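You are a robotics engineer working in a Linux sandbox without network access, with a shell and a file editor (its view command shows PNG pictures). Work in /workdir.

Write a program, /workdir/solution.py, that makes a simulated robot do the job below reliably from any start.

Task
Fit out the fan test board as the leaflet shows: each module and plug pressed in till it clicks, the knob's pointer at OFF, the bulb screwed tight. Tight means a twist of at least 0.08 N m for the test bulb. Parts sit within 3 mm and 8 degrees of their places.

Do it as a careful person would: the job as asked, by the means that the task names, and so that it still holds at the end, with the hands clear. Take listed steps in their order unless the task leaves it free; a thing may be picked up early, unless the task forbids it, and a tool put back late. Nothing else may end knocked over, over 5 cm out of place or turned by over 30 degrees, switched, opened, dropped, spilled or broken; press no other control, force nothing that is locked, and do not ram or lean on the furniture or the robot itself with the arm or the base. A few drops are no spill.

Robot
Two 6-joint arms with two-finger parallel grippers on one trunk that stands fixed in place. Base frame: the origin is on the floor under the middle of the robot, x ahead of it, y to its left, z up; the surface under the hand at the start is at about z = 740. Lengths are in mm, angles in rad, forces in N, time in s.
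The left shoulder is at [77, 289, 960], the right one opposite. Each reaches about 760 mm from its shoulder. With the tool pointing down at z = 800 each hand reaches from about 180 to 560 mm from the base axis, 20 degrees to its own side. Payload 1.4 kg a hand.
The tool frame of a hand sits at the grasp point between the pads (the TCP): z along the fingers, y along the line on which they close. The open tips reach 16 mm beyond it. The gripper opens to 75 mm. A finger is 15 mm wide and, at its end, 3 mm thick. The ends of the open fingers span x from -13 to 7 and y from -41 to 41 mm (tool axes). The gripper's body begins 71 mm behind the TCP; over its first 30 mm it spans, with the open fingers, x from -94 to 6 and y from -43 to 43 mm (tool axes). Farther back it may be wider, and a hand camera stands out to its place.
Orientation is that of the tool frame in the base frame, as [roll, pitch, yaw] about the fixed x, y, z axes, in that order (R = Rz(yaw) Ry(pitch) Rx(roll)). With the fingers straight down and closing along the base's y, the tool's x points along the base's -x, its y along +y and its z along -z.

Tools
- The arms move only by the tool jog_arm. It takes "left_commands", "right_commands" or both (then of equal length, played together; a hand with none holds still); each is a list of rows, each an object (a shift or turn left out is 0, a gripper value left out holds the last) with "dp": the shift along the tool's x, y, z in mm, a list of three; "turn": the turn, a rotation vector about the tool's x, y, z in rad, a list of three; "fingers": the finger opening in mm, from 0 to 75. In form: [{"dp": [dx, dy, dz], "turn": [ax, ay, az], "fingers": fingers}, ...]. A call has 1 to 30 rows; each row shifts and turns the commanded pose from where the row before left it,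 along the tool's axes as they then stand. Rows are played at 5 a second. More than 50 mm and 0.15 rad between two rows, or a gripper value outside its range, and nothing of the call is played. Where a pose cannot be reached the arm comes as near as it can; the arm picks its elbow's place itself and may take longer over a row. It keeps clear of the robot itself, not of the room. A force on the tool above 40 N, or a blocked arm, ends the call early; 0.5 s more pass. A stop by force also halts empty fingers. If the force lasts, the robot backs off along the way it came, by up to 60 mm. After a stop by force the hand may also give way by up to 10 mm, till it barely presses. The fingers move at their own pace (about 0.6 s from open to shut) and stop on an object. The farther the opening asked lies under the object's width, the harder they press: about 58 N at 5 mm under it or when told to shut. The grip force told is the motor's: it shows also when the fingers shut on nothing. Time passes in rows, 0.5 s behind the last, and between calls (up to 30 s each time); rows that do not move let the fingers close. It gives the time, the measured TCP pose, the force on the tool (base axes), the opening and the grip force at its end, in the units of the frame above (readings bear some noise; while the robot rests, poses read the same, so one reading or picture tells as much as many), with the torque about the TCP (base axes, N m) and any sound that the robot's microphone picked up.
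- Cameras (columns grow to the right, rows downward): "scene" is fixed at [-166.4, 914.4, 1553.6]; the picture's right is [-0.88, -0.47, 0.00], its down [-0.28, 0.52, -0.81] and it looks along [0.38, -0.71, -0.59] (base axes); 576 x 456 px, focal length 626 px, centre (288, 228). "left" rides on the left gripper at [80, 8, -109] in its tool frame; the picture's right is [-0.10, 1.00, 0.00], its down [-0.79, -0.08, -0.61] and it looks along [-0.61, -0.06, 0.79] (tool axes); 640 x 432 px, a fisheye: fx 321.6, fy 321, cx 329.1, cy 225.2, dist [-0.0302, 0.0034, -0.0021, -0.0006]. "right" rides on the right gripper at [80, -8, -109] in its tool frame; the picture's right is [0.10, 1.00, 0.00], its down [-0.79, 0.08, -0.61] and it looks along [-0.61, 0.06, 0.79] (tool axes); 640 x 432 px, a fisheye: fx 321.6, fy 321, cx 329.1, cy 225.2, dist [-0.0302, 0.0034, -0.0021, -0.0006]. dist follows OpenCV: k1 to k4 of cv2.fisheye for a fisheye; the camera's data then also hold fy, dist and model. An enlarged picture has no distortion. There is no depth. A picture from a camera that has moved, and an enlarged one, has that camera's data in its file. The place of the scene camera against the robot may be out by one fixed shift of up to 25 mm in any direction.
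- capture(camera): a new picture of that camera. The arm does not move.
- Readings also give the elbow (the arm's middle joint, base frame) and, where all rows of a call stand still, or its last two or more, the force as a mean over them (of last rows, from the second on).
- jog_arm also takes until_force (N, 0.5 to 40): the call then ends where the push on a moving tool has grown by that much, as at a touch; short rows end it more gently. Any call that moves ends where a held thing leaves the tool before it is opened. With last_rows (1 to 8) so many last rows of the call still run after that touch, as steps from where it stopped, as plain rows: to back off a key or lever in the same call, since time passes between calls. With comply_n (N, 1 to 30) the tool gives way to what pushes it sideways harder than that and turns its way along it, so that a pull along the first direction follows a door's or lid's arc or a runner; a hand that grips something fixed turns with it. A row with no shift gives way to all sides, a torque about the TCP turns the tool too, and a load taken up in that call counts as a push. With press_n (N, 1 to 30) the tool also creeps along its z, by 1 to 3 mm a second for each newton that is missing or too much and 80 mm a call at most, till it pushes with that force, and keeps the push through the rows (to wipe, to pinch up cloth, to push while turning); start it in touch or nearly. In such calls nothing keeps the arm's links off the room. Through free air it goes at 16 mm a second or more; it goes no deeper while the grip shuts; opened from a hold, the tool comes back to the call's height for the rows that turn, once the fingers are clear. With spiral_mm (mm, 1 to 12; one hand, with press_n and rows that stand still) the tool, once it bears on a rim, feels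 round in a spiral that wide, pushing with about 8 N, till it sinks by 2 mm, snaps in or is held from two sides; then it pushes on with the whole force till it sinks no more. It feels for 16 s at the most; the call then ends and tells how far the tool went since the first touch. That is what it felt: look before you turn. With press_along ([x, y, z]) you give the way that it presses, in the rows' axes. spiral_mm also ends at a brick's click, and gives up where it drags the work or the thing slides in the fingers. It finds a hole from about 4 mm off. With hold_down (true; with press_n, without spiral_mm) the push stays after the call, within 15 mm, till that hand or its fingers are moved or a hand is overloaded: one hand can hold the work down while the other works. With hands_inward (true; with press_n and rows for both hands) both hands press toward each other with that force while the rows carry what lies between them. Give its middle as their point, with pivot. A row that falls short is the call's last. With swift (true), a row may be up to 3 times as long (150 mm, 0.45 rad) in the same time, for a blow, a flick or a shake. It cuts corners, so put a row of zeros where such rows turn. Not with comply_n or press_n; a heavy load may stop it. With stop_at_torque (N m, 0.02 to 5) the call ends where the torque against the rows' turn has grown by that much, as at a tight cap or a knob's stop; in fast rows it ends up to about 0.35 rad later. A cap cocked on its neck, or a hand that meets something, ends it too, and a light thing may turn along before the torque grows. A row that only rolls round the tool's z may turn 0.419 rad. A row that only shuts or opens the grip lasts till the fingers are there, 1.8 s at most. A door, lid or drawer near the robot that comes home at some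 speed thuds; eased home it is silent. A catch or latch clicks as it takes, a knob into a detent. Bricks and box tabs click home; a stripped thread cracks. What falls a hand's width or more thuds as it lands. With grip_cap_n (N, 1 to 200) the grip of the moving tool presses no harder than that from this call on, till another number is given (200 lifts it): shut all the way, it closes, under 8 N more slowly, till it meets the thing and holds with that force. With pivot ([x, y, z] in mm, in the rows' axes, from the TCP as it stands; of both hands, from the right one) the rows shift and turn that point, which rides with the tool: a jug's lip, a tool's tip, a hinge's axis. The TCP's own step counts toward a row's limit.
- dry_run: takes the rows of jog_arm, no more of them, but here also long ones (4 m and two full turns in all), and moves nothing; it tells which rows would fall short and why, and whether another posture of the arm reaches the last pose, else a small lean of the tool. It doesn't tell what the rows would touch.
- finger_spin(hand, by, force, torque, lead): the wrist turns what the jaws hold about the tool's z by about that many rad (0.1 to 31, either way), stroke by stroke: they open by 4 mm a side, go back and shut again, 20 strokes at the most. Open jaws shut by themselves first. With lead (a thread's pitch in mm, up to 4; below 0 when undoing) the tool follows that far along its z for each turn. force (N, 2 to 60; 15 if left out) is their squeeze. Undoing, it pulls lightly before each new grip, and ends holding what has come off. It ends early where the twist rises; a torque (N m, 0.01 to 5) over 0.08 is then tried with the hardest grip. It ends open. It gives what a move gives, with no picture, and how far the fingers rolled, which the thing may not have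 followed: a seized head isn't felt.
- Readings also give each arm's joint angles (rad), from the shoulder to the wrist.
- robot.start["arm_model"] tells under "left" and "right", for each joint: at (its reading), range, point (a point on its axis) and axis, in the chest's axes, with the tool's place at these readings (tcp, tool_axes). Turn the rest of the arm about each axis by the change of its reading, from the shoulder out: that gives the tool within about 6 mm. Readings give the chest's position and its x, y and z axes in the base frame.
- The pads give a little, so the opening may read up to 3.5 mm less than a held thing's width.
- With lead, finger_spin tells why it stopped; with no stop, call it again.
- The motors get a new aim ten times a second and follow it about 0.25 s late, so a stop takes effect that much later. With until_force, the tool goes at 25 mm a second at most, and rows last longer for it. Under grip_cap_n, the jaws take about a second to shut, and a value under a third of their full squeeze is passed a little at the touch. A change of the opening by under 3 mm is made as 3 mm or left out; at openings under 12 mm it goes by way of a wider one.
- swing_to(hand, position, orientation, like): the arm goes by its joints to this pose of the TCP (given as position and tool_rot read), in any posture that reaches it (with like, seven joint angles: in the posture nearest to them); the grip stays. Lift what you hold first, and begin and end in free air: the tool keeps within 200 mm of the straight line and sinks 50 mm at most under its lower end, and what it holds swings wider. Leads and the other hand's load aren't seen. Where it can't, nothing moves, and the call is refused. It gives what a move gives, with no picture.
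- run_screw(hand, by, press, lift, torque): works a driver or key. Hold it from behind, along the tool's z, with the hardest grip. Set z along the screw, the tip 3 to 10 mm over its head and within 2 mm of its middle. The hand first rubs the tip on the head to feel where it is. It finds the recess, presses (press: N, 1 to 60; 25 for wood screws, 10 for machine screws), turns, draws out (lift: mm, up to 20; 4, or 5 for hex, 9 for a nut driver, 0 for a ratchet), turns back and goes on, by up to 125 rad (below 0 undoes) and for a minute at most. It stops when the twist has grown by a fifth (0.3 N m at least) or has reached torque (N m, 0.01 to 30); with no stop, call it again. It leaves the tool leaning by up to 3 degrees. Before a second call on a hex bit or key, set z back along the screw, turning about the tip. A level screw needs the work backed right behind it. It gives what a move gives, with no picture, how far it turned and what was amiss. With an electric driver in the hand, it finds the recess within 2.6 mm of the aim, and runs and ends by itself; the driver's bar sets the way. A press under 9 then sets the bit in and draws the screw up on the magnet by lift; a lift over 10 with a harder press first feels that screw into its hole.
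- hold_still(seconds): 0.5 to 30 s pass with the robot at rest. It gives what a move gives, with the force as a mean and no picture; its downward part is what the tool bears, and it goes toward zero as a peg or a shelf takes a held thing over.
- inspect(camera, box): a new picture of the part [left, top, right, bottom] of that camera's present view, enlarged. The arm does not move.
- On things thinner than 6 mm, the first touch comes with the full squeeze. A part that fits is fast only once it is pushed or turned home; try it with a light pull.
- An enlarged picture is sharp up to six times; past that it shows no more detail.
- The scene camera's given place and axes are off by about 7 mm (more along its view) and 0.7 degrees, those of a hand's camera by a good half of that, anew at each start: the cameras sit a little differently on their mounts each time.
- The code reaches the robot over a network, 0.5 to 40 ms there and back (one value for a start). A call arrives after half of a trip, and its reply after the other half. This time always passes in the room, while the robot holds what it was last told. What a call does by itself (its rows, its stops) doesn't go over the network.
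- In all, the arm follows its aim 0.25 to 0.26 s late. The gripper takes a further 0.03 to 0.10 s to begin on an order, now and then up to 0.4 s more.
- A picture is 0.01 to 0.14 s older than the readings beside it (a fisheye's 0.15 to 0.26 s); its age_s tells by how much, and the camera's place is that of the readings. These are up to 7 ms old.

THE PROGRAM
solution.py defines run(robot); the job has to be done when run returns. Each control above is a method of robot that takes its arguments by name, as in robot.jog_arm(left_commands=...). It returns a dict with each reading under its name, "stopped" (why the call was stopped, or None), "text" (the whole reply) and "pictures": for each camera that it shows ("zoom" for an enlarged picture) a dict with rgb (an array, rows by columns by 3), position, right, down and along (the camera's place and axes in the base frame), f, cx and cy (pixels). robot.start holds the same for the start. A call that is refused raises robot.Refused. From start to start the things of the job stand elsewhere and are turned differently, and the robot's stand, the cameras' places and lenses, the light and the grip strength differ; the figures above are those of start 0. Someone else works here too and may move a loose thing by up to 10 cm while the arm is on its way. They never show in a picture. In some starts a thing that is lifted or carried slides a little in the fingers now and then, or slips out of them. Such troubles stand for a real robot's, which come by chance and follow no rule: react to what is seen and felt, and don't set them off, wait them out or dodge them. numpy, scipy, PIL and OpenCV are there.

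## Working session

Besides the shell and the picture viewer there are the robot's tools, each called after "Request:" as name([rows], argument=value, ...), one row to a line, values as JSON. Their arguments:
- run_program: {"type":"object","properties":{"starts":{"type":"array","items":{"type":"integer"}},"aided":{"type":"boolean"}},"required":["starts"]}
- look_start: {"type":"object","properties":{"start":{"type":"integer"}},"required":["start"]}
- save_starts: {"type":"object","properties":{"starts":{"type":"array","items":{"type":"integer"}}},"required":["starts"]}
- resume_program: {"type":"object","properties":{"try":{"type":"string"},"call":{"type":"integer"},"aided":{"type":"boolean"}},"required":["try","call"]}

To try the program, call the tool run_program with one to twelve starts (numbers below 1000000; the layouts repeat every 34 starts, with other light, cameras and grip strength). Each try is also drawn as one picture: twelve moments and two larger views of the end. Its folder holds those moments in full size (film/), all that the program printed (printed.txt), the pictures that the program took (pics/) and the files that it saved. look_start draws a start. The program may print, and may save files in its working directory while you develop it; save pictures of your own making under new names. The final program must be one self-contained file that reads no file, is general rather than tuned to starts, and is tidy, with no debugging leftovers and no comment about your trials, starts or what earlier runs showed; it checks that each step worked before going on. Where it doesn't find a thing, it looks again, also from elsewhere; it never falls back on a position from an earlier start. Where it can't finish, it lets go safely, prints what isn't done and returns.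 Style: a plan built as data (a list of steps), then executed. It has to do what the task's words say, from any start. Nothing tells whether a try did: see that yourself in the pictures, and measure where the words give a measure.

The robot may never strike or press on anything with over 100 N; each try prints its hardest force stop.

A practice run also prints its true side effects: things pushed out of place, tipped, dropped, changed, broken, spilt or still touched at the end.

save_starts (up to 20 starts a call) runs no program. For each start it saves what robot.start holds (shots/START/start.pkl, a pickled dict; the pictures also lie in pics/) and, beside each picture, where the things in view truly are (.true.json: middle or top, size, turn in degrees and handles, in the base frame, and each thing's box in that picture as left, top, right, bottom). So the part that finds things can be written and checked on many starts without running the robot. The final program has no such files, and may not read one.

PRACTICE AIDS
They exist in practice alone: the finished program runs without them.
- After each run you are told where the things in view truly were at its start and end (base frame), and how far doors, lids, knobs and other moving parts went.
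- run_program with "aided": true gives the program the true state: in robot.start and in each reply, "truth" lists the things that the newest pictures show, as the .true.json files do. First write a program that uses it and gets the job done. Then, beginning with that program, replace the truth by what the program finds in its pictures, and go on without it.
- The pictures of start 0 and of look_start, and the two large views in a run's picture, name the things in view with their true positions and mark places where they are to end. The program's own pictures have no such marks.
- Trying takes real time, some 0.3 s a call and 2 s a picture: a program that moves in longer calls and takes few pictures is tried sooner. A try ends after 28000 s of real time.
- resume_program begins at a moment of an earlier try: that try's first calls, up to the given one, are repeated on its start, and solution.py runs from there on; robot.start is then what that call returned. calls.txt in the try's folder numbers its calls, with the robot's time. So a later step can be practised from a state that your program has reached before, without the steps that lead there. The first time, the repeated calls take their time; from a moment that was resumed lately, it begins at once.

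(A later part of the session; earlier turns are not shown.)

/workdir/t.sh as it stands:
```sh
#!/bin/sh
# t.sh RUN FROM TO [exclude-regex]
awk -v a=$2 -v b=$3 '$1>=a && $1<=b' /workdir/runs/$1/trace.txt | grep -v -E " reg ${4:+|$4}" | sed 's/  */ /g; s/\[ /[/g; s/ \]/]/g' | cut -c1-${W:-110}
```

View /workdir/tmp/m.png

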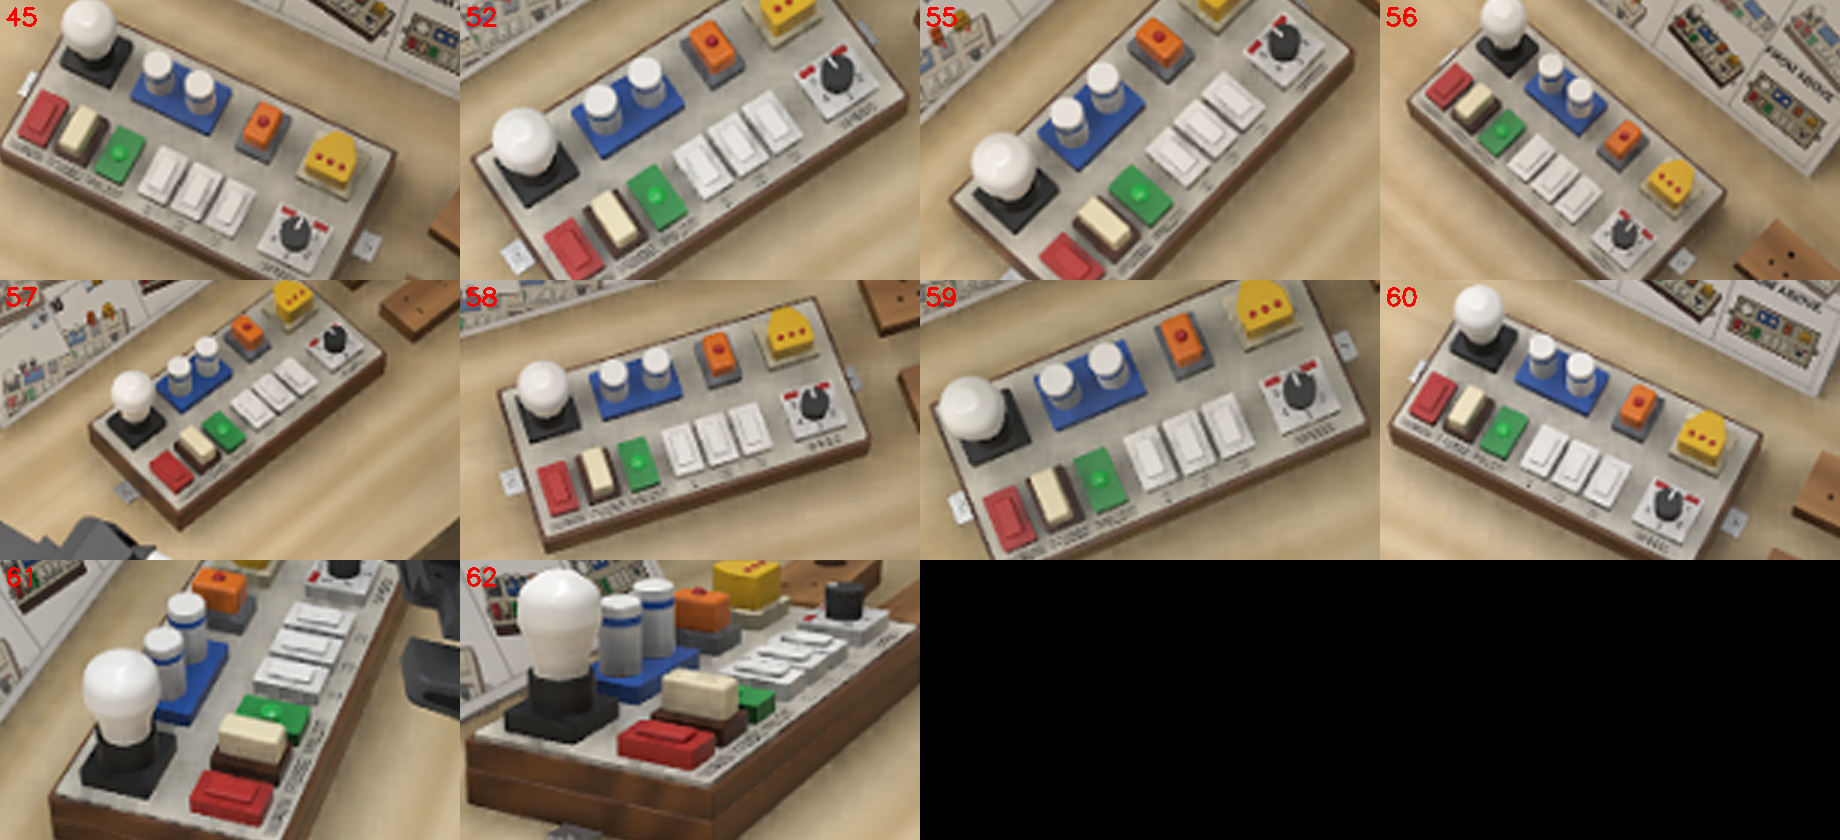

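```bash
cd /workdir && for s in 45 52 55 56 57 58 59 60 61 62; do echo "== $s"; grep -E "stroke|seated" runs/041_start$s/trace.txt | tail -n 7 | cut -c1-150; done
```

```text
== 45
 948 stroke 60 [ 0.1 -0.3  0.2 -0.2 -0.1 -0.1] 0
 951 stroke 80 [ 0.4  0.   0.2 -0.3 -0.1 -0.3] 0
 964 stroke 20 [ 0.3 -0.3 -0.3 -0.1 -0.2  0.1] 0
 968 stroke 40 [ 0.3 -0.6 -0.6 -0.3 -0.2  0.6] 0
 970 stroke 60 [ 0.6 -0.5  0.1 -0.7 -0.1  0.9] 0
 985 stroke 20 [ 3.7 -0.4  0.3 -0.5 -0.6  1. ] 0
 998 stroke 20 [ 2.9 -0.5  0.2 -0.6 -0.4  1.2] 0
== 52
1076 stroke 80 [ 0.2 -0.6  0.2 -0.  -0.2 -0.1] 0
1095 stroke 20 [ 0.7 -0.3  0.3  0.1 -0.  -0.1] 0
1098 stroke 40 [ 0.4 -0.6  0.1  0.2  0.   0.6] 0
1100 stroke 60 [-0.5 -1.   0.  -0.2  0.1  0.7] 0
1103 stroke 80 [-0.1 -1.4  0.1 -0.4  0.1  0.6] 0
1124 stroke 20 [ 1.7 -0.5  0.1  0.  -0.4  0.9] 0
1135 stroke 20 [ 1.1 -1.  -0.  -0.3 -0.2  0.8] 0
== 55
1024 stroke 80 [ 0.1 -2.2 -0.4 -0.4  0.3  0.4] 0
1038 stroke 20 [ 1.6 -0.9 -0.5 -0.  -0.4  0.8] 0
1049 stroke 20 [ 0.9 -0.5 -0.8 -0.  -0.2  0.6] 0
1052 stroke 40 [ 1.1 -2.3 -1.1 -0.3 -0.2  0.4] 0
1055 stroke 60 [ 0.2 -1.6 -1.1 -0.3 -0.1  0.5] 0
1058 stroke 80 [-0.3 -2.  -0.8 -0.3 -0.   0.2] 0
1072 stroke 20 [ 2.1 -0.8 -0.4 -0.3 -0.4  0.7] 0
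== 56
1136 stroke 80 [-0.6  0.8 -0.7  0.2  0.2 -0.1] 0
1154 stroke 20 [ 0.6  0.5 -0.1 -0.  -0.1  0.1] 0
1157 stroke 40 [ 0.9 -0.2 -0.3 -0.1 -0.4  0.3] 0
1160 stroke 60 [ 0.5 -1.  -0.9 -0.4  0.4  1.4] 0
1177 stroke 20 [ 4.2  0.6 -0.3 -0.6 -1.   1.4] -1
1188 stroke 20 [ 5.4  0.8 -0.4 -0.7 -1.2  2.1] 0
1203 stroke 20 [ 6.3  2.8 -0.4 -0.6 -1.7  2.2] 0
== 57
1391 stroke 60 [-0.4 -0.5 -0.3 -0.2 -0.2  0.2] 0
1394 stroke 80 [-0.3 -0.7 -0.4  0.   0.  -0.1] 0
1409 stroke 20 [ 0.2  0.5 -0.4  0.  -0.1  0.3] 0
1412 stroke 40 [-0.1  0.5 -0.5 -0.1 -0.3  0.5] 0
1415 stroke 60 [-0.3  0.5 -0.3  0.  -0.2  1. ] 0
1432 stroke 20 [ 4.4 -0.3 -0.4 -0.5 -1.1  1.5] 0
1444 stroke 20 [ 1.2  0.2 -0.6 -0.3 -0.4  1.1] 0
== 58
 914 stroke 80 [-0.4 -0.6 -0.8  0.2  0.   0.2] 0
 928 stroke 20 [-0.1 -0.4  0.1  0.   0.1  0.1] 0
 931 stroke 40 [-0.2 -0.2  0.1  0.1  0.2 -0. ] 0
 934 stroke 60 [-0.3 -0.4 -0.1  0.2  0.  -0. ] 0
 937 stroke 80 [-0.2 -0.3 -0.1  0.2  0.1  0.6] 0
 955 stroke 20 [ 2.8 -0.2  0.1 -0.7 -0.2  1.8] 0
 968 stroke 20 [ 1.7 -0.3  0.1 -0.3 -0.1  1. ] 0
== 59
1018 stroke 40 [ 1.6 -0.7 -0.4 -0.5 -0.3  0.8] 0
1035 stroke 20 [ 1.5  0.  -0.8 -0.1 -0.3  0.7] 0
1038 stroke 40 [ 1.8 -0.9 -1.2 -0.4 -0.2  0.7] 0
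1040 stroke 60 [ 1.4 -1.1 -1.  -0.5 -0.1  0.7] 0
1043 stroke 80 [ 0.3 -1.6 -1.  -0.5  0.1  0.5] 0
1057 stroke 20 [ 1.4 -0.1 -0.6 -0.2 -0.3  0.6] 0
1060 stroke 40 [ 1.8 -0.5 -1.2 -0.5 -0.1  0.9] 0
== 60
1232 stroke 80 [ 0.6  1.  -0.4  0.1 -0.1  0.1] 0
1247 stroke 20 [-0.2 -0.   0.1  0.2  0.1 -0.1] 0
1250 stroke 40 [-0.3  0.  -0.   0.1  0.1 -0.1] 0
1253 stroke 60 [-0.2  0.2 -0.6  0.2  0.4  0.6] 0
1256 stroke 80 [-0.2 -0.  -0.3  0.   0.3  0.7] 0
1271 stroke 20 [ 0.8  0.1 -0.4 -0.2 -0.4  1. ] 0
1282 stroke 20 [ 0.7 -0.3  0.1 -0.4 -0.5  0.7] 0
== 61
1064 stroke 60 [ 0.3 -1.  -0.3  0.1 -0.3  0. ] 0
1067 stroke 80 [ 0.4 -1.  -0.3 -0.  -0.4  0.2] 0
1085 stroke 20 [ 0.1 -0.1  0.1  0.3 -0.   0.1] 0
1088 stroke 40 [-0.  -0.3 -0.2  0.2  0.1  0.5] 0
1091 stroke 60 [ 0.5 -0.7  0.1  0.1  0.   0.8] 0
1109 stroke 20 [ 1.   0.3 -0.2  0.4 -0.2  1.1] 0
1129 stroke 20 [ 2.8 -0.1 -0.   0.  -0.8  1.3] 0
== 62
1022 stroke 80 [-0.1 -0.6 -0.4  0.1  0.1 -0.1] 0
1039 stroke 20 [-0.1 -0.1  0.4  0.2 -0.2  0.2] 0
1042 stroke 40 [ 0.   0.2  0.   0.2 -0.2  0.3] 0
1045 stroke 60 [ 0.1 -0.1 -0.3  0.1 -0.1  0.4] 0
1048 stroke 80 [-0.  -0.1 -0.3  0.   0.3  0.6] 0
1062 stroke 20 [ 3.   1.  -0.1  0.2 -0.6  1.7] 0
1074 stroke 20 [ 2.6 -0.  -0.4 -0.2 -0.6  1.6] 0
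```

```bash
cd /workdir && ./t.sh 041_start55 270 345 | cut -c1-170; echo; ./t.sh 041_start55 570 620 | cut -c1-170; echo; ./t.sh 041_start52 215 345 | cut -c1-170
```

```text
 271 leaned [-2.4 -0.3 -14.3 0.8 0.8 -0.2]
 274 F 13 [0.9 1.2 2.7 -0. -0.1 0.1] -1 
 276 F 20 [0.7 1.6 1.6 0.1 -0. 0.1] 0 
 281 ===== two-pin socket
 281 two-pin socket right cost 0.3 0@-89 w44 
 290 locate 0.84 shown 1.00 [1.7 -0.6 -0.6 0.2 -0.5 0.1]
 293 !!! two-pin socket: the right arm was stopped: it can't go there
 296 two-pin socket right cost 0.4 0@90 w44 
 306 locate 0.86 shown 1.00 [0.5 0.9 0.2 -0.1 0.2 0.2]
 308 !!! two-pin socket: the right arm was stopped: it can't go there
 308 two-pin socket right cost 1.3 22@90h w44 
 318 locate 0.85 shown 1.00 [-1.5 -0.2 0.1 0. 0.1 -0.3]
 322 at grip [1.2 -0.8 0.1 -0.2 -0.2 0.] 59.8 44.0
 325 held 0.91 shown 0.80 [0.3 0.2 0.2 -0.3 0.2 0.4] 
 325 carry ['enter 0.4']
 330 held 0.80 shown 0.80 [-0.1 0. -0. -0. -0.2 0.] 
 330 seen [-3.8 -2.1 15. -0.3 0.7 -0.2]
 333 settled 0.8 [0.3 0.3 0.3 -0.5 0.1 -0.]
 333 held 0.81 shown 0.80 [-0.1 0. 0. -0. -0.1 0.] 
 333 seen [0.2 0.1 0.1 -0.6 0. -0.1]
 333 settled 0.4 [0.2 0.1 0.1 -0.6 0. -0.1]
 337 leaned [-0.3 -0.9 -9. -1.2 1. -0.1]
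 340 F 13 [0.2 0.2 2.5 0.3 0.1 -0.] -1 
 342 F 20 [-0.4 1.4 1.4 0.1 0.1 0.1] 0 

 572 F 13 [0. -0.7 4.7 0. 0. -0.2] -1 
 573 F 20 [0.1 -0.6 0.7 -0.1 0. -0.2] 0 
 578 ===== rocker switch
 578 rocker switch left cost 1.2 14@-92 w26 
 588 locate 0.83 shown 1.00 [-0.5 -0.7 0.2 -0.2 -0. -0.1]
 594 !!! rocker switch: the left arm was stopped: it can't go there
 597 rocker switch right cost 1.2 22@178h w44 
 607 locate 0.82 shown 1.00 [-0.1 -0.3 -0.7 -0.1 -0.1 0.]
 611 at grip [-1.2 0.1 0. -0.1 0.3 -0.2] 59.8 44.0
 614 held 0.82 shown 0.81 [-4.6 -0.1 0.2 0.1 -6.8 -0.1] 
 614 carry ['enter 0.7']

 215 settled 0.3 [0.2 -0.1 0.3 0.3 -0.2 0.2]
 218 leaned [-1. 0.4 -4.6 0.7 0.5 0.2]
 222 F 13 [-0.9 -0.5 1.6 0.3 -0.1 -0.] -1 
 223 F 20 [-1.1 -0.4 0.6 0.3 -0.1 -0.1] 0 
 228 ===== capacitor socket
 228 capacitor socket left cost 2.4 37@-30 w74 
 232 locate 0.93 shown 1.00 [1.6 -0.5 0.3 0.2 -0.2 -0.2]
 241 rolled [-0.4 -0.4 1.3 -0.3 -0.1 -0.3]
 243 shoved [1.2 2.1 -1.4 -0. -0.1 0.2]
 252 at grip [3.8 -0.3 7.5 -1.1 -0.7 -0.3] 74.7 74.0
 252 !!! capacitor socket: the fingers can't get round the capacitor socket
 254 capacitor socket left cost 4.0 37@-30 w74 
 257 locate 0.95 shown 1.00 [1.3 -0.3 -0.1 -0. 0.1 2.3]
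 264 rolled [0.5 -0.4 0.6 0.4 -0.2 0.3]
 266 shoved [0.6 2.1 -1.2 0.1 -0. 0.3]
 275 at grip [4.3 -3.2 5.1 -1.7 -0.6 -1.] 74.9 74.0
 275 !!! capacitor socket: the fingers can't get round the capacitor socket
 278 capacitor socket left cost 4.1 52@-28 w74 
 281 locate 0.81 shown 1.00 [0.7 -7.8 -0.2 0.1 -0.1 1.]
 286 rolled [0.1 -0.1 0.2 -0.1 0. 0.]
 288 shoved [1.1 2.5 -1.2 0. -0.1 0.3]
 295 at grip [0.5 1.6 -0.7 0. 0.1 0.] 74.9 74.0
 299 !!! capacitor socket: the left arm was stopped: stopped in row 6 (left hand): the held thing left the too
 304 vantage 0.55 left [-0.2 -0.2 1.] 320.0
 304 found 1 [('capacitor socket', [638.0, 250.0, 753.0])] missing []
 304 capacitor socket left cost 3.4 30@-10 w74 
 310 locate 0.95 shown 1.00 [1.3 -0.8 1. -0.7 -0. -0.1]
 315 rolled [-1.1 -1.2 -1. 0. 0.2 -0.]
 317 shoved [0.1 -0.1 -2. 0.1 0.2 0.3]
 320 at grip [0.3 0.6 -0.5 -0.2 0. 0.1] 75.1 74.0
 324 held 0.84 shown 0.90 [-1.1 0.2 0.7 -0.2 0. 0.2] 
 324 carry ['enter 0.4']
 328 held 0.79 shown 0.90 [0.1 0. -0.2 -0. 0.3 -0.] 
 328 seen [-3.3 0.2 15.8 0.1 0.7 0.]
 335 settled 4.7 [-0.6 -1.6 -0. -0.1 -0.2 -0.1]
 335 held 0.82 shown 0.90 [0. -0. 0.1 0. -0.1 0.] 
 335 seen [-0.4 -0.6 0.5 -0.1 -0.3 -0.1]
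 339 settled 0.6 [-0.1 -0. 0.5 0.1 -0.4 0.]
 342 leaned [-0.5 0.3 -13.7 0.9 0.4 -0.1]
 345 F 13 [0.6 0.3 2.1 0.4 -0.1 -0.] -1 
```

```bash
cd /workdir; ./t.sh 041_start56 1120 1230 | cut -c1-170
```

```text
1120 in seat 0.68 shown 0.79 [-0.1 -0. 1.5 0. 0.1 -0.]
1123 at grip [-0.4 0.6 -0.7 0. 0.2 0.] 58.1 44.0
1127 stroke 20 [-0.4 -0.1 -0.5 0.1 0.1 0.1] 0
1130 stroke 40 [-0.3 0.1 -0.2 0. 0.2 -0.2] 0
1133 stroke 60 [-0.7 -0.2 -0.1 0.2 0.2 -0.] 0
1136 stroke 80 [-0.6 0.8 -0.7 0.2 0.2 -0.1] 0
1142 in seat 0.68 shown 0.79 [-0.1 -0.1 0.7 0.1 -0.1 -0.]
1150 at grip [-2.2 0.2 -2.5 0.2 0.5 -0.3] 58.4 44.0
1154 stroke 20 [0.6 0.5 -0.1 -0. -0.1 0.1] 0
1157 stroke 40 [0.9 -0.2 -0.3 -0.1 -0.4 0.3] 0
1160 stroke 60 [0.5 -1. -0.9 -0.4 0.4 1.4] 0
1165 in seat 0.71 shown 0.78 [-0.2 -0.1 -0.2 -0.3 0.9 0.]
1172 at grip [1.1 -0.1 -0.2 0.3 -0.2 0.] 58.4 44.0
1177 HEARD pop
1177 stroke 20 [4.2 0.6 -0.3 -0.6 -1. 1.4] -1
1180 in seat 0.70 shown 0.78 [-0.1 -0. -0.1 -0.1 0.3 -0.]
1184 at grip [1. 0.6 0. 0.1 -0.1 -0.] 58.1 44.0
1188 stroke 20 [5.4 0.8 -0.4 -0.7 -1.2 2.1] 0
1191 in seat 0.73 shown 0.78 [-0.2 -0. -0.5 -0.3 0.8 -0.]
1198 at grip [-0.1 -0.5 0.6 1.7 -0.5 0.2] 58.1 44.0
1203 stroke 20 [6.3 2.8 -0.4 -0.6 -1.7 2.2] 0
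1206 in seat 0.73 shown 0.78 [-0.1 -0.1 -0.3 -0.3 0.5 0.]
1214 at grip [0.1 0.1 -3.6 0.1 0.5 -0.1] 58.1 44.0
1219 ===== fuse carrier
1219 fuse carrier right cost 0.8 15@47 w38 
1229 locate 0.78 shown 1.00 [0.8 -0.3 0.8 -0.3 -0.1 0.1]
```

```bash
cd /workdir && cat src/75_hands.py; grep -l "HEARD pop" runs/0[34]*/trace.txt
```

```text
# ---------------------------------------------------------------- taking, handing over and laying down

def squeeze(part):
    return 25 if part.kind == "bulb" else 200


def opening(cell, arm, part, tool, width):
    """The opening at which the fingers have most room between a part and its neighbours."""
    gaps = np.minimum(width + np.arange(4, 17, 2), 75)
    centres, radii = hand_balls(np.repeat(tool[None], len(gaps), 0), gaps, arm.side)
    room = clearance(centres[:, radii == 0] + 4 * UP, 0, cell.around(part), 9)
    return gaps[np.minimum(room, (gaps - width) / 2).argmax()]


def hover(cell, part, grip):
    """Brings a hand, open, to where it starts for a grip."""
    arm, tool = grip.arm, part.pose @ grip.tool
    cell.travel(arm, arm.reach(frame(p=45 * grip.back) @ tool), opening(cell, arm, part, tool, grip.width))


def straddle(arm, part, tool):
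    """Gets the fingers round a part that is as wide as they open: one goes down first, and shoves the part against itself."""
    across, tips = tool[:3, 1], apply(tool, [0, 0, 14])
    lift = apply(part.pose, part.shape.corners)[:, 2].max() - apply(tool, FINGER_POINTS)[:, 2].min() - 0.5
    rolled = frame(turn(0.14 * np.cross(UP, across)), tips + lift * UP + 3.5 * across) @ frame(p=-tips) @ tool
    arm.glide(shift(z=14) @ rolled)
    arm.settle(shift(z=14) @ rolled, mm=(1, 1, 3), degrees=(1, 1, 2), tries=3)
    arm.glide(rolled, 35)
    arm.settle(rolled, mm=(1.5, 1.5, 1), degrees=(1, 1, 2), tries=3)
    trace("rolled", deg6(offset(rolled, arm.tool)))  #dev
    arm.glide(frame(p=-8 * across) @ rolled, 20)
    trace("shoved", deg6(offset(frame(p=-8 * across) @ rolled, arm.tool)))  #dev
    part.pose = frame(p=-7 * across) @ part.pose
    arm.glide(frame(p=-7.5 * across) @ tool, 20)


def close_on(part, grip, force):
    """Goes in from where the hand hovers and grips the part."""
    arm, tool, wide = grip.arm, part.pose @ grip.tool, grip.arm.gap
    if grip.width > WIDE:
        straddle(arm, part, tool)
    else:
        near = frame(p=np.clip((arm.tool - tool)[:3, 3] @ grip.back, 0, 17) * grip.back) @ tool
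        arm.glide(near)
        arm.settle(near, mm=max(0.15 * (wide - grip.width), 0.6) + 3 * abs(grip.back), degrees=(2, 2, 2), tries=3)
        arm.glide(tool, 35)
    short = arm.settle(part.pose @ grip.tool, mm=(1.3, 1.3, 1), degrees=(2.5, 2.5, 2.5), tries=3)
    trace("at grip", deg6(offset(part.pose @ grip.tool, arm.tool)), arm.gap, grip.width)  #dev
    if short > 4:
        raise Trouble(f"the fingers can't get round the {part.kind}")
    arm.grip(grip.width - 14, force)
    if not -5.5 < arm.gap - grip.width < 2.5:
        trace("gap", arm.gap)  #dev
        arm.grip(wide)
        raise Trouble(f"the fingers missed the {part.kind}")
    astray = twist_of(inv(arm.tool) @ part.pose @ grip.tool) * [1, 0, 1, 0, 1, 0]
    arm.part, arm.held, arm.first_held, arm.pinched, arm.strikes = part, twist(astray) @ inv(grip.tool), None, arm.gap, 0


def carried_over(part, grip, before):
    """The same grip on a part that has been measured anew, if that has changed little but a round one's roll; else None."""
    roll = heading(part.pose[:3, :2].T @ before[:3, 0]) * (part.kind in ROUND)
    tool = frame(rz(roll)) @ grip.tool
    change = offset(before @ grip.tool, part.pose @ tool)
    reached = np.isfinite(grip.arm.model.joints(part.pose @ tool)).all()
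    return grip._replace(tool=tool) if reached and norm(change[:3]) < 4 and norm(change[3:]) < 0.1 else None


def take(cell, part, grip, choose):
    """Hovers over a part and measures it till the grip, as choose renews it, suits where the part lies; then picks it up."""
    for looks in range(6):
        arm, tool, cell.tried = grip.arm, part.pose @ grip.tool, grip
        trace(part.kind, arm.hand, "cost %.1f" % grip.cost, desc(tool), "w%.0f" % grip.width, "" if grip.back is UP else "FETCH")  #dev
        cell.park(cell.other(arm))
        eye = apply(tool, arm.model.mount[:3, 3]) + 45 * grip.back
        points = apply(part.pose, part.shape.points[part.shape.seen_from(apply(inv(part.pose), eye))[0][::5]])
        hidden = unhidden(points, eye, [(t, -1) for t in cell.around(part)]).mean() < 0.7
        if not (hidden and not looks and vantage(cell, arm, points, [220, 300], lambda rays: rays[:, 2], part)):
            hover(cell, part, grip)
            if hidden and looks or looks == 5:
                break
        before = part.pose
        locate(cell, arm, part)
        renewed = carried_over(part, grip, before) if looks else None
        grip = renewed or choose(grip)
        if grip.cost > FETCH + 1:
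            raise Trouble(f"no grip on the {part.kind} as it lies")
        change = offset(arm.tool, frame(p=45 * grip.back) @ part.pose @ grip.tool)
        if grip.arm is arm and norm(change[:3]) < 12 and norm(change[3:]) < 0.2 and arm.gap > min(grip.width + 3, 73):
            break
    cell.tried = grip
    close_on(part, grip, squeeze(part))
    grip.arm.glide(frame(p=45 * grip.back) @ grip.arm.tool)
    check_held(cell, grip.arm)


def size_up(cell, arm, part, way=np.zeros(3)):
    """Measures a part from where it shows best, if the arm can get there; it may have shifted along way."""
    points = apply(part.pose, part.shape.corners[::5])
    if vantage(cell, arm, np.vstack([points, points + way]), [220, 300], lambda rays: rays[:, 2], part):
        locate(cell, arm, part, way)


def shove(cell, part):
    """Pushes a part that no grip can take to where it is easier to get at."""
    arm = cell.arms[int(part.middle[1] < 0)]
    cell.park(cell.other(arm))
    size_up(cell, arm, part)
    push = best_push(cell, part)
    if push is None:
        raise Trouble(f"no way to take the {part.kind}")
    arm, bias = push.arm, np.zeros(3)
    cell.park(cell.other(arm))
    cell.travel(arm, arm.reach(shift(z=45) @ push.start), 0)
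    for height in (15, 0):
        arm.glide(shift(z=height) @ push.start, 35)
        arm.settle(shift(z=height) @ push.start, mm=(1.5, 1.5, 2), degrees=(2, 2, 2), tries=3)
    trace("push from", deg6(offset(push.start, arm.tool)))  #dev
    for goal in stations(push.stroke, 7)[1:] @ push.start:
        arm.glide(frame(p=bias) @ goal, 25)
        bias = np.clip(bias + 0.6 * (goal - arm.tool)[:3, 3], -6, 6)
        trace("push", deg6(offset(goal, arm.tool)))  #dev
    arm.glide(shift(z=4) @ frame(p=-6 * unit(push.way)) @ arm.tool, 25)
    withdraw(arm)
    size_up(cell, arm, part, push.way)


def release(cell, arm):
    part, arm.part = arm.part, None
    arm.grip(min(opening(cell, arm, part, arm.tool, arm.gap + 1.5), arm.gap + 11))


def withdraw(arm):
    """Lifts the hand, as nearly straight up along its pads as it can reach."""
    ways = [frame(p=up * way_up(arm.tool)) @ arm.tool @ shift(z=-back) for up, back in ((45, 0), (32, 0), (22, 15), (10, 30), (0, 35))]
    arm.glide(next((way for way in ways if np.isfinite(arm.model.joints(way)).all()), arm.tool))


def put_down(cell, arm, goal):
    """Sets the held part down at the pose goal and lets go; by feel alone if it doesn't show in the fingers."""
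    part = arm.part
    cell.park(cell.other(arm))
    cell.travel(arm, arm.reach(shift(z=30) @ goal @ inv(arm.held)))
    with suppress(Trouble):
        check_held(cell, arm)
    arm.glide(shift(z=6) @ goal @ inv(arm.held))
    arm.settle(shift(z=6) @ goal, arm.held, mm=(2.5, 2.5, 3), degrees=(1, 1, 3), tries=2)
    for _ in range(3):
        height = part.pose[2, 3]
        arm.glide(shift(z=goal[2, 3] - 4 - height) @ arm.tool, 30)
        if height - part.pose[2, 3] < 1.5 or part.pose[2, 3] < goal[2, 3] + 0.3:
            break
    trace("put", deg6(offset(goal, part.pose)))  #dev
    pose = shift(*(part.pose - goal)[:2, 3]) @ goal
    release(cell, arm)
    part.pose = pose
    cell.shun()
    withdraw(arm)


def hand_over(cell, giver, grip, pose):
    """Holds the part out at pose, where the other hand takes it with that grip."""
    part, taker = giver.part, grip.arm
    cell.park(taker)
    cell.travel(giver, giver.reach(pose @ inv(giver.held)))
    before = part.middle
    check_held(cell, giver)
    if norm(part.middle - before) > 2.5:
        return
    grip = grip._replace(back=-(part.pose @ grip.tool)[:3, 2])
    cell.travel(taker, taker.reach(part.pose @ grip.tool @ shift(z=-45)), grip.width + 9)
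    view = look(cell, taker, surroundings(part, 20))
    starts = frame(p=grid([-5, 0, 5], [-5, 0, 5]) @ view.camera[:3, :2].T) @ part.pose
    fit = max((fit_shape([view], part.shape, start, level_prior(part.shape, start, 2, 1.5), 4, but=part) for start in starts),
              key=lambda fit: fit.score - 0.012 * norm((fit.pose - part.pose)[:3, 3]))
    trace("offered %.2f shown %.2f" % (fit.score, fit.shown), deg6(offset(part.pose, fit.pose)), desc(giver.tool), desc(taker.tool))  #dev
    if fit.score < 0.45:
        fit_held(giver, [view], giver.tool)
        raise Trouble(f"the {part.kind} sits otherwise in the fingers")
    part.pose = fit.pose
    close_on(part, grip, squeeze(part))
    release(cell, giver)
    giver.glide(giver.tool @ shift(z=-45))
    cell.park(giver)
    check_held(cell, taker)


runs/030_start10/trace.txt
runs/030_start15/trace.txt
runs/030_start16/trace.txt
runs/030_start17/trace.txt
runs/030_start3/trace.txt
runs/030_start4/trace.txt
runs/030_start6/trace.txt
runs/032_start12/trace.txt
runs/032_start18/trace.txt
runs/032_start19/trace.txt
runs/032_start5/trace.txt
runs/032_start6/trace.txt
runs/032_start7/trace.txt
runs/035_start21/trace.txt
runs/035_start24/trace.txt
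runs/035_start25/trace.txt
runs/035_start26/trace.txt
runs/036_start18/trace.txt
runs/036_start19/trace.txt
runs/036_start21/trace.txt
runs/036_start24/trace.txt
runs/038_start37/trace.txt
runs/039_start26/trace.txt
runs/039_start7/trace.txt
runs/041_start56/trace.txt
```

```bash
cd /workdir && for f in $(grep -l "HEARD pop" runs/03[5-9]*/trace.txt runs/04*/trace.txt); do echo "== $f"; grep -B4 -A2 "HEARD pop" $f | cut -c1-110; done; cat dev/t_resume.py
```

```text
== runs/035_start21/trace.txt
 753 reg 0.80 [-0.3  0.6  1.4  0.2  0.2  0.1]
 753 held 0.73 shown 0.86 [ 0. -0. -0. -0.  0.  0.] 
 753 seen [-0.2  0.9  0.8  0.6  0.4 -0. ]
 754 settled 0.6 [ 0.3  0.4  0.9  0.5  0.3 -0.1]
 757 HEARD pop
 757 leaned [-2.2  0.7 -5.4 -0.1  1.3  0. ]
 762 stroke 15 [ 0.2  0.  -0.4 -0.   0.1 -0.1] -1
== runs/035_start24/trace.txt
 899 stroke 80 [ 0.4  0.4 -1.   0.5  0.3  0.2] 0
 905 reg 0.81 [-0.2  0.7  0.8 -0.   0.2  0. ]
 905 in seat 0.79 shown 0.81 [-0.   0.   0.2 -0.1 -0.   0. ]
 908 at grip [ 1.1 -0.6  0.5 -0.1 -0.2 -0.1] 58.2 44.0
 913 HEARD pop
 913 stroke 20 [ 2.1 -0.2 -0.5 -0.4 -0.   1.8] -1
 917 reg 0.80 [-0.2  0.5  0.5 -0.   0.3 -0. ]
== runs/035_start25/trace.txt
1050 stroke 20 [ 2.7  1.3 -0.1 -0.3 -0.5  0.9] 0
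1053 reg 0.75 [ 0.3 -0.5  0.3 -0.1  0.2  0. ]
1053 in seat 0.82 shown 0.74 [-0.3 -0.2 -0.6 -0.6  1.5  0. ]
1056 at grip [-0.1  0.6  0.3 -0.  -0.   0.2] 58.2 44.0
1065 HEARD pop
1065 stroke 20 [ 3.5  0.9 -0.9 -0.4 -0.5  1.5] -1
1069 reg 0.75 [ 0.1 -0.1  0.4 -0.   0.2  0.1]
== runs/035_start26/trace.txt
1480 at grip [-0.1 -0.7  0.4  1.5 -0.9  0.6] 58.3 44.0
1484 stroke 20 [ 0.1  1.   0.  -0.   0.1  0. ] 0
1487 stroke 40 [-0.2  0.2 -0.4  0.   0.3  0.3] 0
1490 stroke 60 [ 0.1  1.  -0.2  0.   0.2  0.3] 0
1493 HEARD pop
1493 stroke 80 [-0.2  2.1 -0.5  0.2  1.   1.4] -1
1499 reg 0.80 [ 0.1  0.9  0.2 -0.   0.2 -0. ]
--
1507 stroke 20 [ 2.2 -0.4 -0.3 -0.6 -0.4  0.7] 0
1510 reg 0.81 [ 0.4  1.   0.4 -0.   0.2 -0. ]
1510 in seat 0.79 shown 0.69 [-0.1 -0.  -0.4  0.   0.6  0. ]
1515 at grip [ 0.5  1.  -0.4 -0.   0.1  0.2] 58.3 44.0
1519 HEARD pop
1519 stroke 20 [ 2.6  0.1 -0.5 -0.8 -0.4  1.7] -1
1523 reg 0.81 [ 0.2  0.9 -0.1 -0.   0.2 -0.1]
== runs/036_start18/trace.txt
 119 held 0.76 shown 0.85 [ 0.  -0.  -0.1 -0.   0.  -0. ] 
 119 seen [ 0.5 -0.3  2.   0.2 -0.3  0. ]
 119 settled 0.9 [ 0.5 -0.3  2.   0.2 -0.3  0. ]
 122 eased [-0.   0.2 -6.4  0.1 -0.1  0. ]
 126 HEARD pop
 126 stroke 30 [ 0.3  0.3 -0.5 -0.  -0.1  0.4] -1
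 136 reg 0.76 [-0.1 -0.3 -0.1 -0.  -0.   0. ]
== runs/036_start19/trace.txt
  62 reg 0.82 [0.1 0.  0.5 0.  0.1 0. ]
  62 held 0.77 shown 0.81 [ 0.1 -0.   0.   0.   0.  -0. ] 
  62 seen [-0.   0.3  0.7  0.1  0.2  0. ]
  63 settled 0.4 [ 0.3 -0.2  0.8 -0.   0.2  0.1]
  66 HEARD pop
  66 eased [-0.2  0.7 -6.2  0.  -0.   0.2]
  75 stroke 80 [ 0.5  0.7 -0.5  0.1  0.1  0.2] -1
== runs/036_start21/trace.txt
  71 reg 0.83 [-0.5  0.1  0.5  0.1 -0.1  0. ]
  71 held 0.71 shown 0.83 [-0.  -0.1 -0.   0.   0.1 -0. ] 
  71 seen [-0.4  0.5  1.1 -0.1 -0.2  0. ]
  73 settled 0.8 [ 0.2 -0.1  1.2 -0.2 -0.3  0. ]
  76 HEARD pop
  76 eased [-1.   0.2 -6.6 -0.1  0.2  0.1]
  80 stroke 30 [ 0.5 -0.1  0.2  0.2  0.1 -0. ] -1
== runs/036_start24/trace.txt
  83 reg 0.82 [ 0.9  0.1  0.2 -0.1  0.  -0. ]
  83 held 0.68 shown 0.83 [ 0.1  0.  -0.1 -0.   0.1  0. ] 
  83 seen [ 0.5 -0.1  0.7 -0.5 -0.3 -0. ]
  86 settled 0.5 [ 0.3  0.3  0.8 -0.4 -0.3 -0. ]
  89 HEARD pop
  89 eased [-0.  -1.1 -6.7 -0.2  0.1 -0.1]
  97 stroke 70 [ 0.2 -0.5 -0.2 -0.2  0.3  0. ] -1
== runs/038_start37/trace.txt
 983 at grip [-0.8 -1.2  0.4  0.1  0.2 -0.3] 58.6 44.0
 988 stroke 20 [-0.5 -0.   0.   0.1  0.2 -0.1] 0
 990 stroke 40 [-0.5  0.1 -0.   0.2  0.2  0.1] 0
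 993 stroke 60 [ 0.1  0.5 -0.1  0.1  0.2  0.3] 0
 996 HEARD pop
 996 stroke 80 [ 0.9 -0.2 -0.6  0.   0.5  0.8] -1
1002 reg 0.83 [ 0.1  0.4  0.8 -0.1  0.2 -0. ]
== runs/039_start26/trace.txt
 574 settled 0.5 [ 0.3  0.   1.   0.5 -0.2  0.2]
 577 leaned [ 0.2 -0.8 -3.5  0.6  0.1  0.1]
 582 F 13 [ 0.8 -1.   1.5  0.  -0.2 -0.1] -1 
 584 F 20 [-0.1 -2.3  0.6 -0.2 -0.1 -0.2] 0 
 588 HEARD pop
 588 ===== two-pin socket
 588 two-pin socket right cost 0.8 36@-27 w32 
== runs/039_start7/trace.txt
1806 vantage 0.79 right [-0.2  0.1  1. ] 220.0
1806 locate 0.70 shown 0.40 [ 5.5  1.   1.7 -0.1 -0.5  0. ]
1806 fuse carrier right cost 9.4 45@17 w20 FETCH
1824 at grip [-1.  -1.1 -0.4 -0.1  0.2 -0.1] 30.0 20.332947
1825 HEARD pop
1825 gap 6.0
1826 !!! fuse carrier: the fingers missed the fuse carrier
== runs/041_start56/trace.txt
1160 stroke 60 [ 0.5 -1.  -0.9 -0.4  0.4  1.4] 0
1165 reg 0.76 [ 0.3 -0.3  0.2  0.   0.1 -0. ]
1165 in seat 0.71 shown 0.78 [-0.2 -0.1 -0.2 -0.3  0.9  0. ]
1172 at grip [ 1.1 -0.1 -0.2  0.3 -0.2  0. ] 58.4 44.0
1177 HEARD pop
1177 stroke 20 [ 4.2  0.6 -0.3 -0.6 -1.   1.4] -1
1180 reg 0.77 [0.3 0.  0.3 0.  0.1 0. ]


def restore(robot,run,t,clicks):
    """the cell of a logged run at time t"""
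    L=pickle.load(open(f'/workdir/runs/{run}/log.pkl','rb'));k=run.split('start')[1]
    if 'left' not in robot.start.get('pictures',{}) or 'right' not in robot.start['pictures']:
        robot.start['pictures']={h:robot.capture(camera=h)['pictures'][h] for h in SIDES}
    c=Cell(robot);c.board=L['board'];m=[s for s in L['shots'] if s['time']<=t+.2][-1]
    c.fixed=furniture(c.board)+[Thing(n,p,RACKS[n][1]) for n,p in L['racks']];c.parts=[Thing(n,p) for n,p in m['parts']]
    for a in c.arms:
        a.model=Calibration(a.side,L['errors'][a.hand]);a.white=[s for s in L['shots'] if s['hand']==a.hand][-1]['white']
        last=[x for x in L['calls'] if x['hand']==a.hand and x['reply']['time_s']<=t+.2][-1];a.q=last['q']
        if m['part'] is not None and m['hand']==a.hand and a.gap<m['gap']+2:
            a.part=c.parts[m['part']];a.held=inv(a.model.tool(m['q']))@a.part.pose;a.pinched=a.gap
        a.anchor()
    for s in PLAN:
        p=next((p for p in c.parts if p.kind==s.kind and p not in c.fitted and in_seat(p,seat_of(c,s))),None)
        if p is None or len(c.fitted)>=clicks[1]: break
        c.fitted.append(p)
    c.arms[0].clicks=clicks[0];c.at_hand=list(c.parts)
    LOG['errors']=L['errors'];LOG['board']=c.board;LOG['racks']=L['racks']
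    return c
```

```bash
cd /workdir && sed -n 96,112p src/65_plan.py; cat src/55_grasp.py; grep -n '"bulb"' src/20_shapes.py src/25_catalogue.py | cut -c1-260; grep -n -A22 "^def measure_seated" src/70_sight.py
```

```text
        a, g = np.unravel_index(totals.argmin(), totals.shape)
        return Grip(totals[a, g], self.cell.arms[a], self.tools[g], self.widths[g], UP, self.part.pose @ self.tools[g])

    def screwing_grip(self):
        """The grip on the seated part from which a hand can best turn it clockwise."""
        costs = (self.seated + 3 * self.costs).reshape(2, 24, -1)
        strokes = [np.max([np.roll(costs, k, 1) for k in range(rows)], 0) + 0.6 * (6 - rows) for rows in (3, 4, 5, 6)]
        return self.grip(np.min(strokes, 0).reshape(2, -1))

    def takers(self, giver):
        """The grips in which the other hand would best seat the part."""
        taker = self.cell.other(giver)
        costs = np.where(self.widths < WIDE, self.ends[self.cell.arms.index(taker)] + self.costs, np.inf)
        best = np.argsort(costs)[:min(40, np.isfinite(costs).sum())]
        return [Grip(costs[g] + HAND_OVER, taker, self.tools[g], self.widths[g], None, None) for g in best]

    def handing(self, giver, tools, widths):
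# ---------------------------------------------------------------- ways to hold a part

Grasps = namedtuple("Grasps", "tools widths costs bearings")
WIDE = 70
CAP_HOLDS = [(23.6, 5), (25.0, 5), (26.4, 5), (7, 4)]

# For each kind: the (height, finger depth) pairs at which it may be held, the firmest first, and the y of its side faces.
HOLDS = {"bulb holder": ([(37, 7), (37, 5), (21.5, 3)], 0), "bulb": ([(50.5, 8), (50.5, 5), (26, 6)], 0),
         "fuse carrier": ([(24, 6), (24, 2.5)], 0), "knob": ([(11.5, 7), (12, 4)], 0),
         "capacitor": ([(43, 6), (43, 3.5), (33, 5), (21, 5)], 0), "neon tester": ([(28, 7), (28, 3.5)], 0),
         "three-pin plug": ([(29, 7), (29, 4)], -6)}


@cache
def grasps(kind):
    """Tool poses in the part's frame, ordered by the bearing of the fingers' line, with widths and costs."""
    shape, (holds, side_y) = SHAPES[kind], HOLDS.get(kind, (CAP_HOLDS, 0))
    count = 24 if kind in ROUND or kind == "bulb holder" else 4
    bearing, tilt, choice = grid(np.arange(count) * 2 * np.pi / count, np.radians(np.arange(-172.5, 181, 7.5)), range(len(holds))).T
    height, depth = np.array(holds)[choice.astype(int)].T
    across = rz(bearing)[..., 1]
    line = np.arange(-45, 45.1, 0.5)
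    centres = np.c_[np.zeros_like(height), side_y * across[:, 0] ** 2, height]
    lines = {tuple(key) for key in np.c_[centres, across]}
    spans = {key: line[shape.distance(key[:3] + np.outer(line, key[3:])) < 0.05][[0, -1]] for key in lines}
    low, high = np.array([spans[tuple(key)] for key in np.c_[centres, across]]).T
    tools = pointing(centres + across * (low + high)[:, None] / 2, bearing, tilt) @ shift(z=depth - 16)
    free = clearance(*hand_balls(tools, high - low + 5, 1), [Thing(kind, np.eye(4))], 3) > 0
    useful = (abs(tilt) < 1.2) | (np.round(np.degrees(tilt) / 7.5) % 2 == 0)
    widths = np.where(free & useful & (high - low < 74.5), high - low, np.inf)
    pointer_hidden = (kind == "knob") * np.maximum(0.4 - unit(apply(tools, [80, 0, -109]) - shape.high * UP)[:, 2], 0)
    return Grasps(tools, widths, 0.12 * choice + 0.5 * (depth < 4) + 1.5 * (widths > WIDE) + 5 * pointer_hidden, count)


def steady(part):
    """Poses over the origin in which a part may be set down for a new grip."""
    poses = np.array(rests(part.kind))
    upright = (poses[:, 2, 2] > 0.99) & (part.kind not in ("fuse carrier", "capacitor"))
    sideways = (abs(poses[:, 2, 2]) < 0.6) & (part.pose[2, 2] < 0.9 or not upright.any())
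    if part.kind in ROUND:
        poses[sideways] = poses[sideways] @ frame(rz(heading(poses[sideways, 2, :2]) - heading(part.pose[2, :2])))
    return poses[upright | sideways]


src/25_catalogue.py:59:    "bulb": Shape([lathe([(5, 0), (12.7, 4.6), (12.7, 19.7)], n=32), lathe([(14.6, 19.5), (15.05, 31.5)], n=32),
src/25_catalogue.py:84:         "bulb": (WHITE, 0), "fuse carrier": (CREAM, 2), "knob": (BLACK, 1), "capacitor": (WHITE, 2),
src/25_catalogue.py:87:ROUND = ("bulb", "knob", "capacitor")
145:def measure_seated(cell, arm, part, seat):
146-    """Measures a part that stands in its seat; gives its height over its goal, and the motion from true poses to the arm's readings."""
147-    view = look(cell, arm, surroundings(part, 45))
148-    motion, A, wobble = register(cell, view, arm.doubt), adjoint(shift(z=-10)), 6 if part.kind == "bulb" else 0.7
149-    prior = A.T @ stiffness((0.4, 0.4, 4), (wobble, wobble, 1)) @ A
150-    goal, fit = nearest_twin(part, seat), Fit(None, 0, None, 0)
151-    for leans in ([0], [-0.12, 0, 0.12]):
152-        if fit.score < 0.58:
153-            x, y, z = grid(leans, leans, np.arange(0, 13, 3)).T
154-            starts = goal @ shift(z=z + 10) @ frame(rx(x * wobble / 6) @ ry(y * wobble / 6)) @ shift(z=-10)
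155-            fit = max((fit_shape([view], part.shape, start, prior, 2.5, but=part, most=160) for start in starts),
156-                      key=lambda fit: fit.score - 0.012 * abs(fit.pose - part.pose)[2, 3])
157-    trace("in seat %.2f shown %.2f" % (fit.score, fit.shown), deg6(offset(goal, fit.pose)))  #dev
158-    if fit.score < 0.35:
159-        if not cell.holder(part):
160-            cell.forget(part)
161-        raise Trouble(f"the {part.kind} isn't seen in its seat")
162-    part.pose = fit.pose
163-    return (fit.pose - goal)[2, 3], inv(motion)
164-
165-
```

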